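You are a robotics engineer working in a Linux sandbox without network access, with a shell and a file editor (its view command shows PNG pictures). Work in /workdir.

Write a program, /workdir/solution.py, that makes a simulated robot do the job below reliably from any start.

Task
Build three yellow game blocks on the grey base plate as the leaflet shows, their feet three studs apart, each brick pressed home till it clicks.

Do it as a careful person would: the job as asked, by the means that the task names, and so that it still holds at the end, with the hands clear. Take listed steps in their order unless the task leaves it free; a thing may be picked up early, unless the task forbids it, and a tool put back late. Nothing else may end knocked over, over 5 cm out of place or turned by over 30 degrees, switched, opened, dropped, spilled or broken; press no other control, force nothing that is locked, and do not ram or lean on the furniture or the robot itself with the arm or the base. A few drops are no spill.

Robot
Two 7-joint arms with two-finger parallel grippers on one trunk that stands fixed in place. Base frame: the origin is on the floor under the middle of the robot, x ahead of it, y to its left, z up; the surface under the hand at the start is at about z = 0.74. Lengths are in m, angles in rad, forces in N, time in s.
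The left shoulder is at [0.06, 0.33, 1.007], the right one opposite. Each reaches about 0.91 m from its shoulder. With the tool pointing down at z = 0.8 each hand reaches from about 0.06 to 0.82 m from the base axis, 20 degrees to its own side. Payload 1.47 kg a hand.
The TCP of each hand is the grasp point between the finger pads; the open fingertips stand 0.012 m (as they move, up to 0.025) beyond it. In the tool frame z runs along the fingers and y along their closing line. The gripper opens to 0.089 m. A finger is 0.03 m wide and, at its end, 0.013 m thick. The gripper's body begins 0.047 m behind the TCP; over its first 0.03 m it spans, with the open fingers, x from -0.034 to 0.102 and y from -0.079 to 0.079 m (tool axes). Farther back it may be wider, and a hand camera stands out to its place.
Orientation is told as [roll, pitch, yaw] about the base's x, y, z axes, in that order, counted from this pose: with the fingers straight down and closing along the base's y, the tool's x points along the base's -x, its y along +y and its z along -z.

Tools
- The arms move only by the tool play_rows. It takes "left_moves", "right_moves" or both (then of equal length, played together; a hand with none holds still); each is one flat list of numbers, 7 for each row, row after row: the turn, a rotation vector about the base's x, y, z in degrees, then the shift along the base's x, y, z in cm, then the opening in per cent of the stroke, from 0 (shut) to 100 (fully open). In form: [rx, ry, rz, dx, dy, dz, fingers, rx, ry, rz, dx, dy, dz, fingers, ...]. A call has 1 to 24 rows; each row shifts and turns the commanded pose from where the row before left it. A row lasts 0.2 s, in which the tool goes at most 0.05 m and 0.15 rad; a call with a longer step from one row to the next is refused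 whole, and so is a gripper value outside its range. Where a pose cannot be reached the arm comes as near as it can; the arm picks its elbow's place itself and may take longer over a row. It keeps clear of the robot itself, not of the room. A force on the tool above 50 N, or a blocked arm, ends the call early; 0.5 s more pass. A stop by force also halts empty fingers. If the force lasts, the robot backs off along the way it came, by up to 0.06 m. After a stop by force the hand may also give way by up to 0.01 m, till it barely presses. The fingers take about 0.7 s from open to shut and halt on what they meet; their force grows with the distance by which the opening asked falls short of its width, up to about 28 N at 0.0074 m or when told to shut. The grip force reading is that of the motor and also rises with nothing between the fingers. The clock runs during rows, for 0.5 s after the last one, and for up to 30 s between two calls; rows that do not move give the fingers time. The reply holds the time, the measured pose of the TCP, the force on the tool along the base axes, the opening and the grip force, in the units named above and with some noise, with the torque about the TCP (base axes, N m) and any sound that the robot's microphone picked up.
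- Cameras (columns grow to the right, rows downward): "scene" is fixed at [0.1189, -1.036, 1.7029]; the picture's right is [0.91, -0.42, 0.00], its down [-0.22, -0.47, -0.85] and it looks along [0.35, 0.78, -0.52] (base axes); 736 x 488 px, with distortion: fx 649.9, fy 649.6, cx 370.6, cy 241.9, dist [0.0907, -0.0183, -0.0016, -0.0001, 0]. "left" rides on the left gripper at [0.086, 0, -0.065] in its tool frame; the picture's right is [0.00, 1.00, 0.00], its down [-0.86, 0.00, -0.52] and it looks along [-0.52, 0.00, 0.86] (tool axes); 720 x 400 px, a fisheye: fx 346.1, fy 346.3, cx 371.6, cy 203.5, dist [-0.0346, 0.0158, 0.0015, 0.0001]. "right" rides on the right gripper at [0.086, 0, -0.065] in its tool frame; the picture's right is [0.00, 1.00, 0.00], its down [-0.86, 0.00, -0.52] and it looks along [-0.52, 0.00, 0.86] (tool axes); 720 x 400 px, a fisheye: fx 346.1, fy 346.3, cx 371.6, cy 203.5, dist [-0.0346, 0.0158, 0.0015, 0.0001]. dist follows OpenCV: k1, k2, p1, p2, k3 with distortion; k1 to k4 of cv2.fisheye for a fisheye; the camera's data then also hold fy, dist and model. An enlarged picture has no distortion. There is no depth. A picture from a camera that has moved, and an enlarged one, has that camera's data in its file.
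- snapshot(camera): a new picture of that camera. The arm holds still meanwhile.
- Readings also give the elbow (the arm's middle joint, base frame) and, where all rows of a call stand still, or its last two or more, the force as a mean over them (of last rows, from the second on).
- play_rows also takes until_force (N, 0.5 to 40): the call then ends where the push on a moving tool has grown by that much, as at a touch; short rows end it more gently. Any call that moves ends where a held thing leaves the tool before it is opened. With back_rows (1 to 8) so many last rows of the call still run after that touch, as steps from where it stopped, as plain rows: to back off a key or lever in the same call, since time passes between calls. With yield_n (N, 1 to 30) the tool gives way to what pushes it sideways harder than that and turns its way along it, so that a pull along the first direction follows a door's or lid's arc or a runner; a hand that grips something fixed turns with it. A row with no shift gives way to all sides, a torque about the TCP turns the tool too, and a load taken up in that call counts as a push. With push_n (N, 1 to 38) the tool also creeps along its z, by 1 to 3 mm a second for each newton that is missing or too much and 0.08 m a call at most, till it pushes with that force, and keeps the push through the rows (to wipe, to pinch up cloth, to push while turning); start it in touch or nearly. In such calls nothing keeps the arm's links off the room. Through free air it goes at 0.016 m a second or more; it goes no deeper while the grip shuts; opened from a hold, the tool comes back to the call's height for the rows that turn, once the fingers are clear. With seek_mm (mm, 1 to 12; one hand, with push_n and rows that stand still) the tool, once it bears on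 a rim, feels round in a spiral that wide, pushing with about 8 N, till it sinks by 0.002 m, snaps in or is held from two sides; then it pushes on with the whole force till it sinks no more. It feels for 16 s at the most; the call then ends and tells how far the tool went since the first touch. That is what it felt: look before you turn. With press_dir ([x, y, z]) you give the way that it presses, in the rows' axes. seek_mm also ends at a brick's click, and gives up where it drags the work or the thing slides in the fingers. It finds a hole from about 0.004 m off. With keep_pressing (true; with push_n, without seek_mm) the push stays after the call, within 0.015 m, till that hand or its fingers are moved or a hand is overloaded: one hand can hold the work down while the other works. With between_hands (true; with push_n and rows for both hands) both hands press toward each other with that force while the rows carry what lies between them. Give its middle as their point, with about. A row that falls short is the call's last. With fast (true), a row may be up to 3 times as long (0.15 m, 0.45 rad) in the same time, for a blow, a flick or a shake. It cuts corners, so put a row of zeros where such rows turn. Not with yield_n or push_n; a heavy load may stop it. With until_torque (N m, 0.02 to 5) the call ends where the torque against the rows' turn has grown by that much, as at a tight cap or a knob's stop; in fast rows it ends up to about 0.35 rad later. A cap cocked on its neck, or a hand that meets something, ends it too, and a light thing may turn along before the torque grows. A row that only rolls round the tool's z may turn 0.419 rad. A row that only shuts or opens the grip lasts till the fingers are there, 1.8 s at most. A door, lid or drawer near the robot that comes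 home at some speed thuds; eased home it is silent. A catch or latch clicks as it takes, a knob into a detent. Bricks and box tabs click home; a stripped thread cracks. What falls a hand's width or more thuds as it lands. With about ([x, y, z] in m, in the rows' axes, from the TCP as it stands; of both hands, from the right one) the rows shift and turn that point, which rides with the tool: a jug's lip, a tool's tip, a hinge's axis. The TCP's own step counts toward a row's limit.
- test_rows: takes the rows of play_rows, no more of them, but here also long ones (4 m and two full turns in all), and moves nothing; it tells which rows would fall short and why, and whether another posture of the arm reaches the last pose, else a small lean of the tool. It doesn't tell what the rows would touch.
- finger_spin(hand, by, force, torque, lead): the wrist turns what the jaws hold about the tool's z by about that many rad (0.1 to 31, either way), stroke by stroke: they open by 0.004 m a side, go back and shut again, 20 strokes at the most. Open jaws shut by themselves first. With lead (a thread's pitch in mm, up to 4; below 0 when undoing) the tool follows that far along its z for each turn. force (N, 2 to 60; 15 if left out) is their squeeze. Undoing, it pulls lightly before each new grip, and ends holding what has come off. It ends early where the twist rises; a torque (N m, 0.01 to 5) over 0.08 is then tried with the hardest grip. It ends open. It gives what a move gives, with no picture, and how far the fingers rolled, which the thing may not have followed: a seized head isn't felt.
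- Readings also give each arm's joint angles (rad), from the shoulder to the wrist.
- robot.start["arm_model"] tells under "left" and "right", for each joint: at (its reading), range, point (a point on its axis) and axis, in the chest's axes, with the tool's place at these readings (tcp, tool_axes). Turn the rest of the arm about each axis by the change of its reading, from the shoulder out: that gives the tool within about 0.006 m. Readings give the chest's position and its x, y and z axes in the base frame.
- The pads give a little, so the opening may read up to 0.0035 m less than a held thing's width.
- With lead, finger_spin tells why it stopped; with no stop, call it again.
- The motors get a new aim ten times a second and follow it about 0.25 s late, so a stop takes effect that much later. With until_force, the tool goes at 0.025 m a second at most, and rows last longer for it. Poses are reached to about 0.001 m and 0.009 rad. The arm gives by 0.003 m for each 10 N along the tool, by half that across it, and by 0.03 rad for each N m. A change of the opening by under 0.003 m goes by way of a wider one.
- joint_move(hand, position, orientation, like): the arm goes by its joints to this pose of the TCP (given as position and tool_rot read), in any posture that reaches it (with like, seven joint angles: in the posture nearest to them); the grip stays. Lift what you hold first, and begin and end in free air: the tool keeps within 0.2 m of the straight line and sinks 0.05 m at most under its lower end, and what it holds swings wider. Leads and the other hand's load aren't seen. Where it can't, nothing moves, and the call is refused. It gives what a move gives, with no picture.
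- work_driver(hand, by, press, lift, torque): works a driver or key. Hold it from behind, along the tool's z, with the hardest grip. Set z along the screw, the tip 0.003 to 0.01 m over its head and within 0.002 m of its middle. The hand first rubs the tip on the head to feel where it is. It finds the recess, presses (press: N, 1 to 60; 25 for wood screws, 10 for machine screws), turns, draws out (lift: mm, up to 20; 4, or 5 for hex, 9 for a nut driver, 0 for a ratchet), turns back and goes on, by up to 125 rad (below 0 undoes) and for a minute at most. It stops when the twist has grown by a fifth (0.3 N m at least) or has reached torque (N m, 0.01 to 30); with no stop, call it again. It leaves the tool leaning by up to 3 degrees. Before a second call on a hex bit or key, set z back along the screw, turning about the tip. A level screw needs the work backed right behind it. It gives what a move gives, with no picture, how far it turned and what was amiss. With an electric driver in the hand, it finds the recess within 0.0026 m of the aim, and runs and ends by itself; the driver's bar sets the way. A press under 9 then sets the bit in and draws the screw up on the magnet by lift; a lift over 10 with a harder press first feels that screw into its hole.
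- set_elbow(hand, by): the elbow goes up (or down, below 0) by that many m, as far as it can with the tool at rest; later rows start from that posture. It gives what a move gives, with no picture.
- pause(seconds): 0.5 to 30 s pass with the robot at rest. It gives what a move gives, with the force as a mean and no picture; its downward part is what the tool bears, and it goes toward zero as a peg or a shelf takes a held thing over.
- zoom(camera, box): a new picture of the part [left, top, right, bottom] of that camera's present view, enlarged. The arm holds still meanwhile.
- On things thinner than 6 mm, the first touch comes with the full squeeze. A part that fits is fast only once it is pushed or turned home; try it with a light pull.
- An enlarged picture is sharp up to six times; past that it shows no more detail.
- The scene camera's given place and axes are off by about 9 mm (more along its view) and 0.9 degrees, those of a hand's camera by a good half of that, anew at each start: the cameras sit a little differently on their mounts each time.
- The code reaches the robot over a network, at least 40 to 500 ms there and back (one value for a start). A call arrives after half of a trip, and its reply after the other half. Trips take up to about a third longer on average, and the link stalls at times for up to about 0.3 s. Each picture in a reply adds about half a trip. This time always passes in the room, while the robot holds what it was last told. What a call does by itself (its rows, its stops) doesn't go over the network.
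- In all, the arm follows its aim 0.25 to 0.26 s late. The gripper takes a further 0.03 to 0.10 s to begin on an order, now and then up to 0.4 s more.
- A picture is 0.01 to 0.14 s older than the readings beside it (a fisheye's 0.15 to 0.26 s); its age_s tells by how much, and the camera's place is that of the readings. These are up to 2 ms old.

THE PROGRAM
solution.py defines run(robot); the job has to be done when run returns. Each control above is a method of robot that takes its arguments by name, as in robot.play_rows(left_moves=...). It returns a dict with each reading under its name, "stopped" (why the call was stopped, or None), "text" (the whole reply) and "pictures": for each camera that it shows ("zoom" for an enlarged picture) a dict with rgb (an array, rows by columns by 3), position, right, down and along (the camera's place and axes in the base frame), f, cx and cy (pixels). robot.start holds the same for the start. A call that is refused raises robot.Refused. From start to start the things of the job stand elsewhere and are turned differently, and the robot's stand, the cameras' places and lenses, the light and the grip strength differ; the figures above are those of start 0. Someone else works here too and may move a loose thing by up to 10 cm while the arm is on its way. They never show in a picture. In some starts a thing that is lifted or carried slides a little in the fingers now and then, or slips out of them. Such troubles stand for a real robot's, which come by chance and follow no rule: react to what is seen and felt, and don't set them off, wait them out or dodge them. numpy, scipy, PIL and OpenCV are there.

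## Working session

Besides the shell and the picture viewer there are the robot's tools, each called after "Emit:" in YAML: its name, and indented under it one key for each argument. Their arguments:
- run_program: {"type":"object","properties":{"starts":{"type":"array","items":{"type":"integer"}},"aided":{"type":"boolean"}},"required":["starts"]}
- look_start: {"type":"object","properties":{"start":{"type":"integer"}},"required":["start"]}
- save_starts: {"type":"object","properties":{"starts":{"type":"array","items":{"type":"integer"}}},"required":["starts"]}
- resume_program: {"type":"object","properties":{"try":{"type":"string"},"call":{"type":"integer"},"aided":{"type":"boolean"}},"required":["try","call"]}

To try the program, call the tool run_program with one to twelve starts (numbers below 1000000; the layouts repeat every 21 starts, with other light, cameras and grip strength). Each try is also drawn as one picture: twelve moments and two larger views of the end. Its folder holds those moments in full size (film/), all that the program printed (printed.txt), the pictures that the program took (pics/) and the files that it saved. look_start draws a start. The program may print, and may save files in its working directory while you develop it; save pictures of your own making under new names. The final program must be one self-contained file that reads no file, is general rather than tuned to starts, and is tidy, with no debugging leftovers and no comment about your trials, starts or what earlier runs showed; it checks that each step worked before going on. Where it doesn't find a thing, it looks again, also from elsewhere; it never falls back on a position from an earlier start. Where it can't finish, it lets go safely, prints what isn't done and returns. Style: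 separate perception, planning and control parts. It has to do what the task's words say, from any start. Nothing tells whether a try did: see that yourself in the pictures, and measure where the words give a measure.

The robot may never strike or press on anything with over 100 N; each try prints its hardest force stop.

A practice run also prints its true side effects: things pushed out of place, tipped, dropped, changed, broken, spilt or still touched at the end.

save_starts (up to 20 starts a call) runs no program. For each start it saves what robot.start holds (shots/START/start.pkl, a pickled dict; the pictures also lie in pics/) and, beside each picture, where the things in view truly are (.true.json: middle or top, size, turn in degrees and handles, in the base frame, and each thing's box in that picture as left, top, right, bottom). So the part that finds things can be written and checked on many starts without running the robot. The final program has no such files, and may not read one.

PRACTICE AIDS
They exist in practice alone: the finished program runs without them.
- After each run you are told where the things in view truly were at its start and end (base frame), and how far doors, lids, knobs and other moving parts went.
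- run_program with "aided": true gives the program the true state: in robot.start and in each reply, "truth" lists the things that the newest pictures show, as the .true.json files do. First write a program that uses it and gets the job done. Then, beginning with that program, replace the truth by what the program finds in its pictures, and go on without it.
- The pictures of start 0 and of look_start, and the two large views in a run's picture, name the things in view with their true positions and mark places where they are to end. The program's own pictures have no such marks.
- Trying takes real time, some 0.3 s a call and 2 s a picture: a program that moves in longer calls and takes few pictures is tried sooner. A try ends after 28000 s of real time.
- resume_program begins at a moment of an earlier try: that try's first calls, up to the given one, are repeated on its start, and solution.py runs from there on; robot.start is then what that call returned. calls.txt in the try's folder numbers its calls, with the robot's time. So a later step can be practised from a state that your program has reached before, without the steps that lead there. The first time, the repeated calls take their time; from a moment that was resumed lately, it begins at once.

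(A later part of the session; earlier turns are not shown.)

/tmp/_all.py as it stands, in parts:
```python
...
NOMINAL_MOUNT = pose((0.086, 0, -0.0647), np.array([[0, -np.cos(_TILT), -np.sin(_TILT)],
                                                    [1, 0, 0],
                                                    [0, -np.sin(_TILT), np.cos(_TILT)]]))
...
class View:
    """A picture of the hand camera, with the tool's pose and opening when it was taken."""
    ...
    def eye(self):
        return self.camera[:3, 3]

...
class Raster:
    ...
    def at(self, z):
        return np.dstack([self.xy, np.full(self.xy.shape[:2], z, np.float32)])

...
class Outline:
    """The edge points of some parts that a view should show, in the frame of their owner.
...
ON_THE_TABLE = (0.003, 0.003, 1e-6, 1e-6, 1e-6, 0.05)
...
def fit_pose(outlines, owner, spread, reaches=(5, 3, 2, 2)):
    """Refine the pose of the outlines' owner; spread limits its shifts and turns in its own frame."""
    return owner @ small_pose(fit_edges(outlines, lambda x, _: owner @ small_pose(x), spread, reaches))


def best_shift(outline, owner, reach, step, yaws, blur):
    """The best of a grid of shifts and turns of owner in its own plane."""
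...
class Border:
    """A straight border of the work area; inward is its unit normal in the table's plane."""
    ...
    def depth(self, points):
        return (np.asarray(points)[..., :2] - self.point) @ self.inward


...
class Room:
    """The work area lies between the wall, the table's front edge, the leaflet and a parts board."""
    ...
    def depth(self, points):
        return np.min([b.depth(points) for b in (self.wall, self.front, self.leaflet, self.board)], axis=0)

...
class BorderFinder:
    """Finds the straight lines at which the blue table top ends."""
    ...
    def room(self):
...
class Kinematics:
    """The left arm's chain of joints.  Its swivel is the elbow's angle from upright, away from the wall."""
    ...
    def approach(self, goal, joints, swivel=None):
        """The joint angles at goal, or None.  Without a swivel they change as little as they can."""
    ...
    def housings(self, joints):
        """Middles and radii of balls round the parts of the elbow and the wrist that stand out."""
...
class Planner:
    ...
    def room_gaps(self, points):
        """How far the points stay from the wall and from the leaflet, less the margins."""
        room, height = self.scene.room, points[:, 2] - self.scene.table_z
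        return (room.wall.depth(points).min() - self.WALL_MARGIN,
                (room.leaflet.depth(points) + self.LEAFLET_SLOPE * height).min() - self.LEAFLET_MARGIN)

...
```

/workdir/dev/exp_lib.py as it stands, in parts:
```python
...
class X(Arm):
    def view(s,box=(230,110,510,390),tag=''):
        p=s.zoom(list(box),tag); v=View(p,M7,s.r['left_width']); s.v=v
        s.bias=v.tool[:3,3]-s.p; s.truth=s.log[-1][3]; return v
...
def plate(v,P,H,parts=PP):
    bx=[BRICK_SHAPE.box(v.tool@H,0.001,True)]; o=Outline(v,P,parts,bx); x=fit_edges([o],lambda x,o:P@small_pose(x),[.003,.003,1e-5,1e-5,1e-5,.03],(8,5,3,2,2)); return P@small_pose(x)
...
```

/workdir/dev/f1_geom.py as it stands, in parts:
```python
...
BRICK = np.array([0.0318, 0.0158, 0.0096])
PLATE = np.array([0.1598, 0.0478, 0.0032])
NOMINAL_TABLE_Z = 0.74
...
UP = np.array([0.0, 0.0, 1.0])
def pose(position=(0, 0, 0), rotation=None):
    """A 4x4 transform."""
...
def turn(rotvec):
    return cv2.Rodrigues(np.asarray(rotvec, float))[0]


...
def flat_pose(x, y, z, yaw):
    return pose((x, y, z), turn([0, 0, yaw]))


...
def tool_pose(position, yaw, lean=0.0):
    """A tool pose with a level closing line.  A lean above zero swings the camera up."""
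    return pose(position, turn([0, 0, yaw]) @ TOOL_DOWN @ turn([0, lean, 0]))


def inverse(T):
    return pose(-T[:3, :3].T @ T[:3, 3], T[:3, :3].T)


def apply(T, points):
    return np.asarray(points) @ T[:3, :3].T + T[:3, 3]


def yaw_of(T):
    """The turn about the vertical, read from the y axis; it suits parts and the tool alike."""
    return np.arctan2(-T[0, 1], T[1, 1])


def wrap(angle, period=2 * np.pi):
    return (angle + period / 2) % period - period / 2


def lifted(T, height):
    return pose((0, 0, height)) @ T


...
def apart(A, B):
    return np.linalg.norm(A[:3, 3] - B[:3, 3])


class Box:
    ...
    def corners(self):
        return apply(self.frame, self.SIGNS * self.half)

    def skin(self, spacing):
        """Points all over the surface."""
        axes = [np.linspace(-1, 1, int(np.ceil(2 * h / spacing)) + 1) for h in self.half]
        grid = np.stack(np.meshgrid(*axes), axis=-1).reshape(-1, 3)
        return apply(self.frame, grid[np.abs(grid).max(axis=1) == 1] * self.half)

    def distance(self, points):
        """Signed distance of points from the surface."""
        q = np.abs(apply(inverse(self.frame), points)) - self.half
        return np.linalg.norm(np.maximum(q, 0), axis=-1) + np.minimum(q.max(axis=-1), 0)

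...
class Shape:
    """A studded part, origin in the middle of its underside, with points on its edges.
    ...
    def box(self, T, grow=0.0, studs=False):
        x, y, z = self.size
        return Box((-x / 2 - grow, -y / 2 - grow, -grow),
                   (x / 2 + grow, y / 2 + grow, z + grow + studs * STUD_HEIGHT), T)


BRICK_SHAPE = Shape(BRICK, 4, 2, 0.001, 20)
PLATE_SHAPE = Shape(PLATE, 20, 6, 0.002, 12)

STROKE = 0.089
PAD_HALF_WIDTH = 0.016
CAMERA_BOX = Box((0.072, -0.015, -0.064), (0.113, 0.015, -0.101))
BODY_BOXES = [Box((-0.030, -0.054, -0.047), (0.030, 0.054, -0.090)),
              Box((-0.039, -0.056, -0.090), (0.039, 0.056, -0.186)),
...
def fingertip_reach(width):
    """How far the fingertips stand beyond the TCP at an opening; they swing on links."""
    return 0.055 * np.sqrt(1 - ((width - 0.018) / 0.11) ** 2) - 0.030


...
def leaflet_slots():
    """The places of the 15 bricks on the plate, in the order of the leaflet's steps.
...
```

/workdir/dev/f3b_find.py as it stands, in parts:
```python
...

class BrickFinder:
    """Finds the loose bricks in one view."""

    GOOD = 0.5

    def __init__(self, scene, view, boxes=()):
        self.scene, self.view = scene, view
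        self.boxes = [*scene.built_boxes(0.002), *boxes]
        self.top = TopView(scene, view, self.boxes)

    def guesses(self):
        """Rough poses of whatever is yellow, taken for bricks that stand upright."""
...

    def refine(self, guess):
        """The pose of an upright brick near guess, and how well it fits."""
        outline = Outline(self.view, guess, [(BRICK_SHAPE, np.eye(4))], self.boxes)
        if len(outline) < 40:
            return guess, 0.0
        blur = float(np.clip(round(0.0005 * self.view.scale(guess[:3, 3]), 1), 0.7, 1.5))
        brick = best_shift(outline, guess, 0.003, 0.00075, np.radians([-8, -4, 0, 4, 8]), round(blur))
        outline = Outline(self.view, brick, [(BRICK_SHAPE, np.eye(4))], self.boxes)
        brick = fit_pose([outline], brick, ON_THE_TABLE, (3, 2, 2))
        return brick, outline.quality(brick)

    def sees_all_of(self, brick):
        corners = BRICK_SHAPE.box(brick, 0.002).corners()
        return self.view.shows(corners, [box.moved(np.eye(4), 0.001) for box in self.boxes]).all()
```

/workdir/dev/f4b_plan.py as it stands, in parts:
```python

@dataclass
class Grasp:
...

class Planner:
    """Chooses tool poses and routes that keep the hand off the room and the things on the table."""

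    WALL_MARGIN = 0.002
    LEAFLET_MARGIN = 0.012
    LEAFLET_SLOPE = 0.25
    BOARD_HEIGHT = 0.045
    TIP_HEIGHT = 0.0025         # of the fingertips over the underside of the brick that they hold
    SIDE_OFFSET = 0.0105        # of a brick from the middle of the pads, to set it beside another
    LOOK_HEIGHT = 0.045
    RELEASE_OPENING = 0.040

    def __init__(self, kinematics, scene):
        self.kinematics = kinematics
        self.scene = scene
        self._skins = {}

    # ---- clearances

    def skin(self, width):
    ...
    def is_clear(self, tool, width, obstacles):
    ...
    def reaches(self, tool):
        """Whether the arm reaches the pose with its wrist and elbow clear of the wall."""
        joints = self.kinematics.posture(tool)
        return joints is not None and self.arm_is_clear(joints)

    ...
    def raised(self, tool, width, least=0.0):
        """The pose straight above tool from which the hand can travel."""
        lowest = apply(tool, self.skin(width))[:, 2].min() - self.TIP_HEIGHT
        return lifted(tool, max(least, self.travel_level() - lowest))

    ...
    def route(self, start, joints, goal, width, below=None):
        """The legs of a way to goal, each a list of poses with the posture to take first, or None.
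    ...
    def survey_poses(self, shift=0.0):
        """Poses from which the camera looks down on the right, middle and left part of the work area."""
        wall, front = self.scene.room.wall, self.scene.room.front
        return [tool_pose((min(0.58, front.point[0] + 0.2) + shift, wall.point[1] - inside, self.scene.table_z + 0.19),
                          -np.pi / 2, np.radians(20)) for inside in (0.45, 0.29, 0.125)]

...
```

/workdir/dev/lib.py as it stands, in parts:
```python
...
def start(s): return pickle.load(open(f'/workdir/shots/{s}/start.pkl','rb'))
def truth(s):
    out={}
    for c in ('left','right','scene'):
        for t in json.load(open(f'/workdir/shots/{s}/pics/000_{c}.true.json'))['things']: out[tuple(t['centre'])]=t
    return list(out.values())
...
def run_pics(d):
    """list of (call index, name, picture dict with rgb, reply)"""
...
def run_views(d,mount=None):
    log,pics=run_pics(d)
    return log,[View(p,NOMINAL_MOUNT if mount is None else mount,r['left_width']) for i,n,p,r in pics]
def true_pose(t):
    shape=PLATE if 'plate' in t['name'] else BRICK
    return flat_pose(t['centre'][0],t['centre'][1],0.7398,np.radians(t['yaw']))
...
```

View /workdir/start0/pics/000_scene.png

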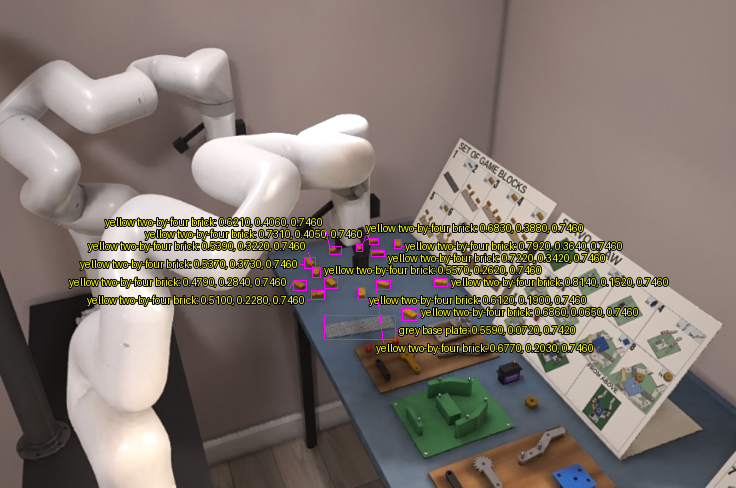

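View /workdir/start0/pics/000_left.png

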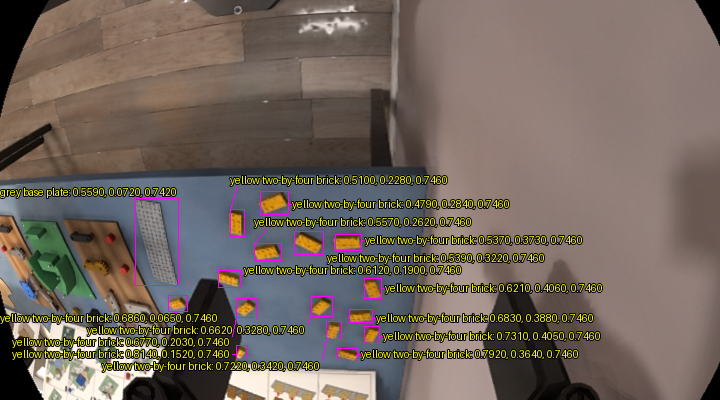

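```bash
cd /workdir/dev && cat > f3d_scene.py <<'EOF'


@dataclass(eq=False)
class Brick:
    """A loose brick; it is sure once its edges were matched in a picture."""
    pose: np.ndarray
    sure: bool = True

    @property
    def middle(self):
        return apply(self.pose, UP * BRICK[2] / 2)


class Scene:
    """What is known of the table: the room, the plate, the bricks built on it and the loose ones."""

    def __init__(self):
        self.table_z = NOMINAL_TABLE_Z
        self.slack = 0.006          # how far the camera may misplace things
        self.room = None
        self.plate = None
        self.built = []
        self.loose = []

    def parts(self):
        return [(PLATE_SHAPE, np.eye(4)), *((BRICK_SHAPE, slot) for slot in self.built)]

    def built_boxes(self, grow=0.0):
        return [BRICK_SHAPE.box(self.plate @ slot, grow, studs=True) for slot in self.built]

    def loose_boxes(self, grow=0.0, but=None):
        return [BRICK_SHAPE.box(brick.pose, grow, studs=True) for brick in self.loose if brick is not but]

    def is_upright(self, brick):
        """Whether a brick stands on the table with its studs up."""
        return brick.pose[2, 2] > 0.998 and abs(brick.pose[2, 3] - self.table_z) < 0.001

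    def brick_near(self, point, reach):
        near = [brick for brick in self.loose if np.linalg.norm(brick.middle - point) < reach]
        return min(near, key=lambda brick: np.linalg.norm(brick.middle - point), default=None)

    def note_bricks(self, view, boxes=()):
        """Bring the loose bricks up to date, as far as the view shows them."""
        finder = BrickFinder(self, view, boxes)
        self.loose = [brick for brick in self.loose if not finder.sees_all_of(brick.pose)]
        fresh = []
        for place, quality in sorted(map(finder.refine, finder.guesses()), key=lambda found: -found[1]):
            brick = Brick(place, quality > finder.GOOD)
            other = self.brick_near(brick.middle, 0.015 if brick.sure else 0.028)
            if other is not None:
                if other in fresh or not brick.sure or other.sure:
                    continue
                self.loose.remove(other)
            self.loose.append(brick)
            fresh.append(brick)
EOF
cat > f4c_pick.py <<'EOF'


@dataclass
class Grasp:
    """A way to take a brick: the tool's pose, the opening on the way down, and the width gripped."""
    brick: Brick
    tool: np.ndarray
    opening: float
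    span: float
    cost: float

    @property
    def held(self):
        return inverse(self.tool) @ self.brick.pose


class GraspPlanner:
    """Chooses which brick to take and how, and where the tool is when it puts the brick down.

    A style of grasp is (the brick's axis along the closing line, its offset from the middle of the
    pads, the tool's lean, its skew against the brick).  Building needs the ends and an upright tool.
    """

    SIDE_OFFSET = 0.0105        # leaves the pads clear of a brick beside the held one
    BUILDING = [(0, offset, 0.0, 0.0) for offset in (0.0, 0.005, -0.005, SIDE_OFFSET, -SIDE_OFFSET)]
    MOVING = [(axis, offset, np.radians(lean), np.radians(skew))
              for axis in (0, 1) for skew in (0, 12, -12, 25, -25)
              for lean, offset in [(0, 0.0), (0, 0.01), (0, -0.01), *((a, 0.0) for a in (15, -15, 30, -30, -38, 45, 60))]]
    RELEASE_OPENING = 0.040
    LOOK_HEIGHT = 0.045

    def __init__(self, planner):
        self.planner, self.scene = planner, planner.scene
        self.failed = []

    def grasps(self, brick, styles):
        """The grasps of those styles, whether or not there is room for them."""
        bottom = BRICK_SHAPE.box(brick.pose).corners()[:, 2].min()
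        for (axis, offset, lean, skew), flip, play in itertools.product(styles, (0, np.pi), (0.005, 0.003)):
            line = brick.pose[:3, axis]
            if abs(line[2]) > 0.35:
                continue
            yaw = np.arctan2(-line[0], line[1]) + flip + skew
            R = tool_pose((0, 0, 0), yaw, lean)[:3, :3]
            # The pads' lowest corner goes where the part of them that meets the brick is balanced.
            side, slope = (-1 if lean > 0 else 1), max(abs(np.tan(lean)), 1e-6)
            reach = min(PAD_HALF_WIDTH, 0.0024 * (1 / slope - slope))
            corner = brick.middle - turn(UP * yaw)[:, 0] * (side * reach - offset)
            corner[2] = bottom + (0.0018 if lean else TIP_HEIGHT)
            tool = pose(corner - R @ (side * PAD_HALF_WIDTH, 0, fingertip_reach(BRICK[axis])), R)
            opening = BRICK[axis] * np.cos(skew) + BRICK[1 - axis] * abs(np.sin(skew)) + 2 * play
            cost = 10 * abs(offset) + 0.3 * abs(lean) + (1.5 - axis) * abs(skew) + 0.15 * (play < 0.004)
            cost += 0.2 * (not brick.sure) + sum(np.abs(tool - T).max() < 0.03 for T in self.failed)
            yield Grasp(brick, tool, opening, BRICK[axis], cost)

    def look_pose(self, grasp):
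        return self.planner.raised(grasp.tool @ pose((0, 0, -self.LOOK_HEIGHT)), grasp.opening)

    def is_possible(self, grasp):
        planner, look = self.planner, self.look_pose(grasp)
        obstacles = planner.obstacles(but=grasp.brick)
        return (all(planner.is_clear(grasp.tool, width, obstacles) for width in (grasp.opening, grasp.span))
                and planner.is_clear(look, grasp.opening, []) and planner.reaches(grasp.tool) and planner.reaches(look))

    def seats(self, slot, held, obstacles):
        """The slot turned either way round, as far as the hand can put the held brick there."""
        for seat in (slot, slot @ flat_pose(0, 0, 0, np.pi)):
            tool = lifted(self.scene.plate @ seat @ inverse(held), 0.0015)
            if (all(self.planner.is_clear(tool, width, obstacles) for width in (BRICK[0], self.RELEASE_OPENING))
                    and self.planner.reaches(tool) and self.planner.reaches(self.planner.raised(tool, BRICK[0], 0.02))):
                yield seat

    def cheapest(self, grasps, tool, wanted=lambda grasp: True):
        """The best of the grasps that are possible, for a hand that is now at tool; or None."""
        joints = self.planner.kinematics.posture(tool)
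        roll = 0.0 if joints is None else joints[6]

        def cost(grasp):
            return grasp.cost + apart(grasp.tool, tool) + 0.03 * abs(wrap(roll + yaw_of(grasp.tool) - yaw_of(tool)) - roll)

        return next((grasp for grasp in sorted(grasps, key=cost) if self.is_possible(grasp) and wanted(grasp)), None)

    def to_build(self, slot, bricks, tool):
        """A grasp of one of the bricks with which it can go straight to slot, or None."""
        def fits(grasp):
            return any(True for _ in self.seats(slot, grasp.held, self.planner.obstacles(but=grasp.brick)))

        upright = filter(self.scene.is_upright, bricks)
        return self.cheapest((grasp for brick in upright for grasp in self.grasps(brick, self.BUILDING)), tool, fits)

    def to_move(self, bricks, tool):
        """A grasp of one of the bricks that serves to put it elsewhere, or None."""
        return self.cheapest((grasp for brick in bricks for grasp in self.grasps(brick, self.MOVING)), tool)

    def is_open(self, slot, loose):
        """Whether a brick could be put in slot; with loose, the loose bricks count as being in the way."""
        brick, obstacles = Brick(self.scene.plate @ slot), self.planner.obstacles(loose=loose)
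        return any(True for grasp in self.grasps(brick, self.BUILDING) for _ in self.seats(slot, grasp.held, obstacles))

    def free_spot(self, held, opening, tool):
        """A pose on the table for the held brick, from which it can be taken for building; or None."""
        scene, planner = self.scene, self.planner
        raster, obstacles = scene.room.raster(0.01), planner.obstacles()
        spots = raster.at(scene.table_z + 0.003).reshape(-1, 3)
        space = np.min([scene.room.depth(spots) - 0.01, *(box.distance(spots) for box in obstacles)], axis=0)
        cost = (np.linalg.norm(spots - tool[:3, 3], axis=1) - 20 * np.minimum(space, 0.05)
                + 5 * np.maximum(0, 0.13 - scene.room.wall.depth(spots)) + 5 * np.maximum(0, spots[:, 0] - 0.66))
        now = tool @ held
        for k in np.argsort(cost)[:200]:
            for swing in np.radians([0, 45, -45, 90, -90, 135, -135, 180]) if space[k] > 0.022 else ():
                brick = Brick(flat_pose(*spots[k, :2], scene.table_z, np.arctan2(now[1, 0], now[0, 0]) + swing))
                down = Grasp(brick, brick.pose @ inverse(held), opening, opening, 0.0)
                if self.is_possible(down) and sum(map(self.is_possible, self.grasps(brick, self.BUILDING[3:]))) > 5:
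                    return brick.pose
        return None
EOF
python - <<'EOF'
import re
p='/workdir/dev/f4b_plan.py'; s=open(p).read()
a=s.index('@dataclass'); b=s.index('class Planner')
s=s[:a]+s[b:]
s=s.replace('''    TIP_HEIGHT = 0.0025         # of the fingertips over the underside of the brick that they hold
    SIDE_OFFSET = 0.0105        # of a brick from the middle of the pads, to set it beside another
    LOOK_HEIGHT = 0.045
    RELEASE_OPENING = 0.040
''','').replace('self.TIP_HEIGHT','TIP_HEIGHT')
open(p,'w').write(s)
p='/workdir/dev/f1_geom.py'; s=open(p).read()
s=s.replace('PAD_HALF_WIDTH = 0.016\n','PAD_HALF_WIDTH = 0.016\nTIP_HEIGHT = 0.0025         # of the fingertips over the underside of the brick that they hold\n')
open(p,'w').write(s)
p='/workdir/dev/f3b_find.py'; s=open(p).read()
s=s.replace('GOOD = 0.5','GOOD = 0.28')
open(p,'w').write(s)
EOF
cat > t_plan.py <<'EOF'
from lib import *
import sys
def setup(s):
    st=start(s); kin=Kinematics(st); scene=Scene(); plan=Planner(kin,scene); gp=GraspPlanner(plan); scene.table_z=0.7398
    wall,front=BorderFinder([View(st['pictures']['left'],NOMINAL_MOUNT,STROKE)],0.74).corner()
    scene.room=Room(wall,front,Border(front.point+(0.41,0),np.array([-1.,0])),Border(wall.point-(0,0.46),np.array([0,1.])))
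    T=truth(s); scene.plate=true_pose([t for t in T if 'plate' in t['name']][0]); scene.loose=[Brick(true_pose(t)) for t in T if 'brick' in t['name']]
    return kin,scene,plan,gp
def dry(s,kin,scene,plan,gp):
    T0=plan.survey_poses()[0]; q=kin.posture(T0); out=[]; t0=time.time(); n=len(scene.loose)
    def go(T,w,below=None):
        nonlocal T0,q
        legs=plan.route(T0,q,T,w,below)
        if legs is None: out.append('X'); T0=T; q=kin.posture(T); return
        for posture,poses in legs:
            if posture is not None: q=posture
            for P in poses: q=kin.approach(P,q)
        T0=T
        if len(legs)>1: out.append("'")
        if below is not None: q=kin.approach(below,q); T0=below
    for slot in leaflet_slots()[:n]:
        for k in range(4):
            if not gp.is_open(slot,False): out.append('P'); break
            g=gp.to_build(slot,scene.loose,T0)
            if g:
                go(gp.look_pose(g),g.opening,g.tool); scene.loose.remove(g.brick)
                seat=next(gp.seats(slot,g.held,plan.obstacles())); T=scene.plate@seat@inverse(g.held); go(plan.raised(T,0.032,0.02),0.032,T)
                out.append('.'); break
            if not gp.is_open(slot,True): out.append('B'); c=[min(scene.loose,key=lambda b:apart(b.pose,scene.plate@slot))]
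            else: c=scene.loose
            g=gp.to_move(c,T0)
            if g is None: out.append('!'+str([(b.middle[:2].round(3),round(float(scene.room.wall.depth(b.middle)),3),round(float(scene.room.leaflet.depth(b.middle)),3),round(np.degrees(yaw_of(b.pose)))) for b in c])); return ''.join(out)
            go(gp.look_pose(g),g.opening,g.tool); scene.loose.remove(g.brick)
            sp=gp.free_spot(g.held,g.opening,T0)
            if sp is None: out.append('S'); return ''.join(out)
            T=sp@inverse(g.held); go(plan.raised(T,g.span,0.03),g.span,T); scene.loose.append(Brick(sp)); out.append('m(%.2f)'%g.cost)
        scene.built.append(slot)
    return ''.join(out)+' %d %.1fs'%(n,time.time()-t0)
if __name__=='__main__':
    for s in map(int,sys.argv[1:]):
        a=setup(s); sc=a[1]; P=sc.plate
        print(s,'plate x %.2f wall %.3f leaf %.3f yaw %d'%(P[0,3],sc.room.wall.depth(P[:3,3]),sc.room.leaflet.depth(P[:3,3]),np.degrees(yaw_of(P))),dry(s,*a),flush=True)
EOF
timeout 550 python t_plan.py $(seq 0 19)
```

```text
0 plate x 0.56 wall 0.392 leaf 0.287 yaw 171 '.''.'.'.'.'..'.'.''..m(0.00)'.'m(0.08)'.''m(0.31).'m(0.26)''. 15 12.3s
1 plate x 0.53 wall 0.257 leaf 0.260 yaw 88 '.''.'..'.'..'.'..'.'m(0.16).m(0.16)'.m(0.18)'.![(array([0.761, 0.523]), 0.041, 0.033, -1)]
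2 plate x 0.65 wall 0.246 leaf 0.193 yaw -68 '....'..'.'..''.m(0.00)'.m(0.08).'m(0.08).m(0.08)''.'m(0.34)'. 15 7.9s
3 plate x 0.57 wall 0.278 leaf 0.284 yaw 94 '..''.....'....m(0.00).'m(0.08)'.m(0.08)'.'m(0.26). 15 6.3s
4 plate x 0.41 wall 0.239 leaf 0.351 yaw 76 .''..'...'....'.'.'m(0.00)'.'m(0.08)'.m(0.08). 15 6.4s
5 plate x 0.52 wall 0.267 leaf 0.268 yaw -165 '......'.'.'..''.'m(0.00)'.'m(0.00).'m(0.08).'m(0.16)'. 15 6.4s
6 plate x 0.47 wall 0.230 leaf 0.318 yaw -36 '.'..'..'.'.'.'.'.'.'m(0.00)''.m(0.00)'.'m(0.08).![(array([0.527, 0.55 ]), 0.012, 0.265, 169)]
7 plate x 0.54 wall 0.238 leaf 0.266 yaw 91 '.'.'.'..''..'.'.'.'m(0.00)'.'m(0.00)'.m(0.08).m(0.24)''.''m(0.53)'. 15 6.2s
8 plate x 0.57 wall 0.280 leaf 0.279 yaw -4 '.'.'.'.'.'..''.''.'.'.'m(0.08)'.m(0.08)''.m(0.16)'.m(0.16). 15 6.2s
9 plate x 0.54 wall 0.238 leaf 0.310 yaw 62 .'.'.'....'.'...m(0.08).m(0.26)''.m(0.26).'m(0.34)''. 15 6.0s
10 plate x 0.53 wall 0.191 leaf 0.319 yaw -14 '.'.'....'.''..''.'.''.'m(0.00).'m(0.16)''.m(0.16)''. 15 6.2s
11 plate x 0.50 wall 0.195 leaf 0.343 yaw -84 ''.'.'..'.'.'.'.'..'.''.'m(0.20)'.m(0.16)'.'Xm(0.31)'. 15 6.6s
12 plate x 0.59 wall 0.254 leaf 0.253 yaw 87 '.''..'...'.'.'..m(0.00)'.m(0.00)'.'m(0.08)''.'m(0.08)'.![(array([0.671, 0.502]), 0.02, 0.169, -177)]
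13 plate x 0.49 wall 0.235 leaf 0.314 yaw 156 '.'.'.''..''.'.'.'.'.'.'..'m(0.16)'.m(0.38)''. 15 6.5s
14 plate x 0.48 wall 0.257 leaf 0.314 yaw -86 '.'..''..'.'.'.'.'.'.m(0.00).'m(0.16)'.m(0.24)'.m(0.41)'. 15 6.7s
15 plate x 0.53 wall 0.247 leaf 0.265 yaw -99 .'.''.''..'.'.'.'.'.'.'m(0.00).m(0.00).m(0.08)'.'m(0.00)''. 15 5.7s
16 plate x 0.59 wall 0.244 leaf 0.257 yaw 90 ...'.....''...'m(0.00)'.'m(0.08)'.m(0.08).m(0.16)'. 15 5.1s
17 plate x 0.64 wall 0.247 leaf 0.251 yaw 90 '.....''...'.'m(0.00)'.m(0.08)'.m(0.16).m(0.26)'.![(array([0.862, 0.165]), 0.305, 0.028, 129), (array([0.866, 0.324]), 0.146, 0.024, -6)]
18 plate x 0.56 wall 0.264 leaf 0.237 yaw -119 '..'.'.'.'..'.'.'.m(0.00)'.'m(0.00)''.m(0.20).m(0.16).'m(0.16)'. 15 7.1s
19 plate x 0.45 wall 0.292 leaf 0.301 yaw -171 .'.'.'.'.''.'..'.'.'.'.m(0.00).m(0.10)'.'m(0.24)'. 15 5.6s
```

```bash
cd /workdir/dev && cat > _a.py <<'EOF'
from t_plan import *
for d in SURVEYS:
    s=int(d.split('start')[1]); kin,scene,plan,gp=setup(s); log,views=run_views(d,pickle.load(open('cal.pkl','rb')).get(d,(None,))[0])
    scene.room=r=BorderFinder(views[:3],0.7398).room()
    print(s,'wall',r.wall.point,r.wall.inward,'front',r.front.point,'leaf',r.leaflet.point,r.leaflet.inward,'board',r.board.point)
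    L=scene.loose; print('   min depth wall %.3f leaf %.3f front %.3f board %.3f'%tuple(min(b.depth(x.middle) for x in L) for b in (r.wall,r.leaflet,r.front,r.board)))
    for b in list(L):
        scene.loose=[b]
        if gp.to_move([b],plan.survey_poses()[0]) is None:
            print('   hard',b.middle,r.wall.depth(b.middle),r.leaflet.depth(b.middle),np.degrees(yaw_of(b.pose)))
            rows=[]
            for g in gp.grasps(b,gp.MOVING):
                gaps=plan.room_gaps(apply(g.tool,plan.skin(g.opening))); q=kin.posture(g.tool)
                h=None if q is None else ((r.wall.depth(kin.housings(q)[0])-kin.housings(q)[1])*1000).round()
                rows.append((min(gaps),np.round(np.array(gaps)*1000,1),round(np.degrees(yaw_of(g.tool))),round(np.degrees(np.arcsin(g.tool[2,0]))),g.span,h,apply(g.tool,plan.skin(g.opening))[:,2].min().round(4)))
            for x in sorted(rows,key=lambda x:-x[0])[:8]: print('      ',x[1:])
EOF
timeout 550 python _a.py
```

```text
17 wall [0.65  0.468] [-0.006 -1.   ] front [0.494 0.233] leaf [0.946 0.248] [-0.995  0.1  ] board [0.714 0.004]
   min depth wall 0.052 leaf 0.075 front 0.055 board 0.080
4 wall [0.65 0.52] [ 0. -1.] front [0.346 0.285] leaf [0.778 0.3  ] [-1.  0.] board [0.566 0.058]
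   min depth wall 0.039 leaf 0.090 front 0.045 board 0.053
6 wall [0.65 0.57] [ 0. -1.] front [0.392 0.335] leaf [0.796 0.35 ] [-0.999  0.04 ] board [0.612 0.11 ]
   min depth wall 0.020 leaf 0.069 front 0.039 board 0.034
   hard [0.527 0.55  0.745] 0.02000000000000013 0.27678269552913015 169.0
       (array([ -0.3, 184.7]), -89, 60, np.float64(0.0318), array([226., 256., 141., 192., 205.]), np.float64(0.7422))
       (array([ -0.6, 184.7]), -89, 60, np.float64(0.0318), array([226., 256., 141., 192., 205.]), np.float64(0.7419))
       (array([ -4.9, 196.5]), -101, 60, np.float64(0.0318), array([225., 249., 140., 192., 201.]), np.float64(0.7418))
       (array([ -4.9, 196.5]), -101, 60, np.float64(0.0318), array([225., 249., 140., 192., 201.]), np.float64(0.742))
       (array([ -5.8, 190. ]), 91, -38, np.float64(0.0318), array([212., 232.,  70., 128., 134.]), np.float64(0.7425))
       (array([ -6.1, 190. ]), 91, -38, np.float64(0.0318), array([212., 232.,  70., 128., 134.]), np.float64(0.7421))
       (array([ -6.1, 170.9]), -76, 60, np.float64(0.0318), array([222., 256., 142., 191., 198.]), np.float64(0.742))
       (array([ -6.2, 170.9]), -76, 60, np.float64(0.0318), array([222., 256., 142., 191., 198.]), np.float64(0.7422))
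11 wall [0.65 0.57] [ 0. -1.] front [0.446 0.335] leaf [0.868 0.35 ] [-0.995 -0.1  ] board [0.666 0.104]
   min depth wall 0.041 leaf 0.069 front 0.042 board 0.063
12 wall [0.65  0.518] [ 0. -1.] front [0.448 0.283] leaf [0.838 0.298] [-0.999  0.04 ] board [0.668 0.056]
   min depth wall 0.016 leaf 0.067 front 0.055 board 0.036
   hard [0.671 0.502 0.745] 0.016000000000000125 0.17502424198645694 -177.0
       (array([-5.4, 81.3]), -87, 60, np.float64(0.0318), array([157., 203., 142., 180., 201.]), np.float64(0.742))
       (array([-5.7, 81.3]), -87, 60, np.float64(0.0318), array([157., 203., 142., 180., 201.]), np.float64(0.7418))
       (array([-8. , 92.5]), -99, 60, np.float64(0.0318), array([165., 207., 132., 174., 199.]), np.float64(0.7422))
       (array([-8.1, 92.5]), -99, 60, np.float64(0.0318), array([165., 207., 132., 174., 199.]), np.float64(0.7419))
       (array([-10.4,  68. ]), -75, 60, np.float64(0.0318), array([129., 178., 144., 174., 194.]), np.float64(0.7419))
       (array([-10.6,  68. ]), -75, 60, np.float64(0.0318), array([129., 178., 144., 174., 194.]), np.float64(0.7422))
       (array([-10.9,  87.2]), 93, -38, np.float64(0.0318), array([138., 178.,  66., 113., 129.]), np.float64(0.7423))
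       (array([-11. ,  87.2]), 93, -38, np.float64(0.0318), array([138., 178.,  66., 113., 129.]), np.float64(0.742))
14 wall [0.65 0.47] [-0.012 -1.   ] front [0.396 0.235] leaf [0.816 0.25 ] [-0.997 -0.08 ] board [0.616 0.004]
   min depth wall 0.096 leaf 0.051 front 0.018 board 0.012
15 wall [0.65  0.618] [ 0. -1.] front [0.394 0.383] leaf [0.79  0.398] [-0.999  0.04 ] board [0.614 0.154]
   min depth wall 0.043 leaf 0.042 front 0.061 board 0.036
16 wall [0.65  0.518] [ 0.006 -1.   ] front [0.446 0.283] leaf [0.838 0.298] [-0.999  0.04 ] board [0.666 0.056]
   min depth wall 0.065 leaf 0.046 front 0.035 board 0.077
```

```bash
cd /workdir/dev && python - <<'EOF'
p='/workdir/dev/f4c_pick.py'; s=open(p).read()
a=s.index('    A style of grasp'); b=s.index('    RELEASE_OPENING')
s=s[:a]+'''    A style of grasp is the brick's axis along the closing line, its offset from the middle of the pads
    as a part of its width, the tool's lean, and the tool's skew against the brick.  Building needs the
    ends and an upright tool; the largest offset leaves the pads clear of a brick beside the held one.
    """

    BUILDING = [(0, offset, 0.0, 0.0) for offset in (0.0, 0.33, -0.33, 0.66, -0.66)]
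    MOVING = [(axis, offset, np.radians(lean), np.radians(skew))
              for axis in (0, 1) for skew in (0, 12, -12, 25, -25)
              for offset, lean in ((0, 0), (0.6, 0), (-0.6, 0), (0, 15), (0, -15), (0, 30), (0, -30), (0, -38),
                                   (-0.3, -38), (0, 45), (0.3, 45), (0, 60), (0.25, 60), (0.45, 60))]
'''+s[b:]
s=s.replace("(side * reach - offset)","(side * reach - offset * BRICK[1 - axis])").replace("cost = 10 * abs(offset)","cost = 0.16 * abs(offset)")
open(p,'w').write(s)

p='/workdir/dev/f3b_find.py'; s=open(p).read()
a=s.index('    def refine(self, guess):'); b=s.index('    def sees_all_of')
s=s[:a]+'''    def refine(self, guess):
        return fit_brick(self.view, guess, self.boxes, 0.003, np.radians([-8, -4, 0, 4, 8]))

'''+s[b:]
s=s.replace('''class BrickFinder:
''','''def fit_brick(view, guess, boxes, reach, yaws=(0.0,)):
    """The pose of a brick near guess, at the same height and tilt, and how well it fits."""
    outline = Outline(view, guess, ONE_BRICK, boxes)
    if len(outline) < 40:
        return guess, 0.0
    scale = view.scale(guess[:3, 3])
    brick = best_shift(outline, guess, reach, reach / 4, yaws, int(np.clip(round(0.0005 * scale), 1, 2)))
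    outline = Outline(view, brick, ONE_BRICK, boxes)
    brick = fit_pose([outline], brick, ON_THE_TABLE, (max(3, round(0.0007 * scale)), 3, 2, 2))
    return brick, outline.quality(brick)


class BrickFinder:
''')
open(p,'w').write(s)
p='/workdir/dev/f1_geom.py'; s=open(p).read()
s=s.replace("PLATE_SHAPE = Shape(PLATE, 20, 6, 0.002, 12)\n","PLATE_SHAPE = Shape(PLATE, 20, 6, 0.002, 12)\nONE_BRICK = [(BRICK_SHAPE, np.eye(4))]\n")
open(p,'w').write(s)
EOF
cat > _a.py <<'EOF'
from lib import *
log,pics=run_pics('021_start4')
for i,n,p,r in pics[2:6]: print(n,p['rgb'].shape,p['f'],log[i][1])
log=pickle.load(open('/workdir/runs/021_start4/log.pkl','rb'))
t=0
for n,k,r in log[1:30]: print(n,round(r.get('t',t)-t,1),len(k.get('left_moves',[]))//7,end=' | '); t=r.get('t',t)
print(log[3][2]['text'])
EOF
python _a.py; sed -i 's/front.point+(0.41,0)/front.point+(0.43,0)/' t_plan.py; python t_plan.py 1 6 12
```

```text
left (400, 720, 3) 346.1 {'camera': 'left'}
zoom (720, 720, 3) 674.3 {'camera': 'left', 'box': [202, 16, 503, 317]}
zoom (720, 720, 3) 614.2 {'camera': 'left', 'box': [208, 19, 536, 347]}
zoom (720, 720, 3) 661.8 {'camera': 'left', 'box': [218, 21, 527, 330]}
play_rows 3.2 0 | joint_move 2.1 0 | joint_move 3.0 0 | snapshot 0.0 0 | play_rows 2.1 7 | snapshot 0.0 0 | play_rows 1.9 6 | snapshot 0.0 0 | play_rows 3.4 6 | joint_move 1.3 0 | play_rows 1.8 6 | zoom 0.0 0 | play_rows 2.2 7 | joint_move 1.1 0 | play_rows 2.0 7 | zoom 0.0 0 | play_rows 2.2 7 | joint_move 1.2 0 | play_rows 2.0 7 | zoom 0.0 0 | play_rows 2.4 8 | joint_move 1.0 0 | play_rows 2.0 7 | zoom 0.0 0 | play_rows 3.0 11 | zoom 0.0 0 | play_rows 2.0 6 | joint_move 1.1 0 | play_rows 1.7 6 | t: 8.3
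left_position: [0.5456, 0.1257, 0.9305]
left_tool_rot: [0.0, 0.345, -1.571]
left_contact_force: [-0.4, -0.3, 0.5]
left_ft_torque: [-0.01, 0.01, 0.0]
left_width: 0.0887
left_gripper_force: 0.1
left_joint angles: [1.389, 0.609, -1.093, 1.696, 0.22, 1.271, 1.838]
left_elbow: [0.1425, 0.1536, 1.2333]
right_position: [0.3999, -0.3796, 1.05]
right_tool_rot: [0.0, 0.0, 0.0]
right_contact_force: [0.1, 0.9, 0.0]
right_ft_torque: [0.01, 0.0, 0.0]
right_width: 0.0886
right_gripper_force: 0.0
right_joint angles: [0.468, -0.534, -0.476, 2.236, -0.239, 1.395, -3.049]
right_elbow: [-0.025, -0.3993, 1.2829]
chest position: [-0.0, -0.0, 1.007]
chest axes: [[1.0, 0.0, 0.0], [0.0, 1.0, 0.0], [0.0, 0.0, 1.0]]
1 plate x 0.53 wall 0.257 leaf 0.280 yaw 88 '.''.'..'.'..'.'..'.'m(0.16).m(0.16)'.m(0.18)'.![(array([0.761, 0.523]), 0.041, 0.053, -1)]
6 plate x 0.47 wall 0.230 leaf 0.338 yaw -36 '.'..'..'.'.'.'.'.''.'m(0.00)''.m(0.00)'.'m(0.10).![(array([0.527, 0.55 ]), 0.012, 0.285, 169)]
12 plate x 0.59 wall 0.254 leaf 0.273 yaw 87 '.''..'...'.'.'.'.m(0.00)'.m(0.00)''.'m(0.08)''.'m(0.08)'.'m(0.35)''. 15 11.1s
```

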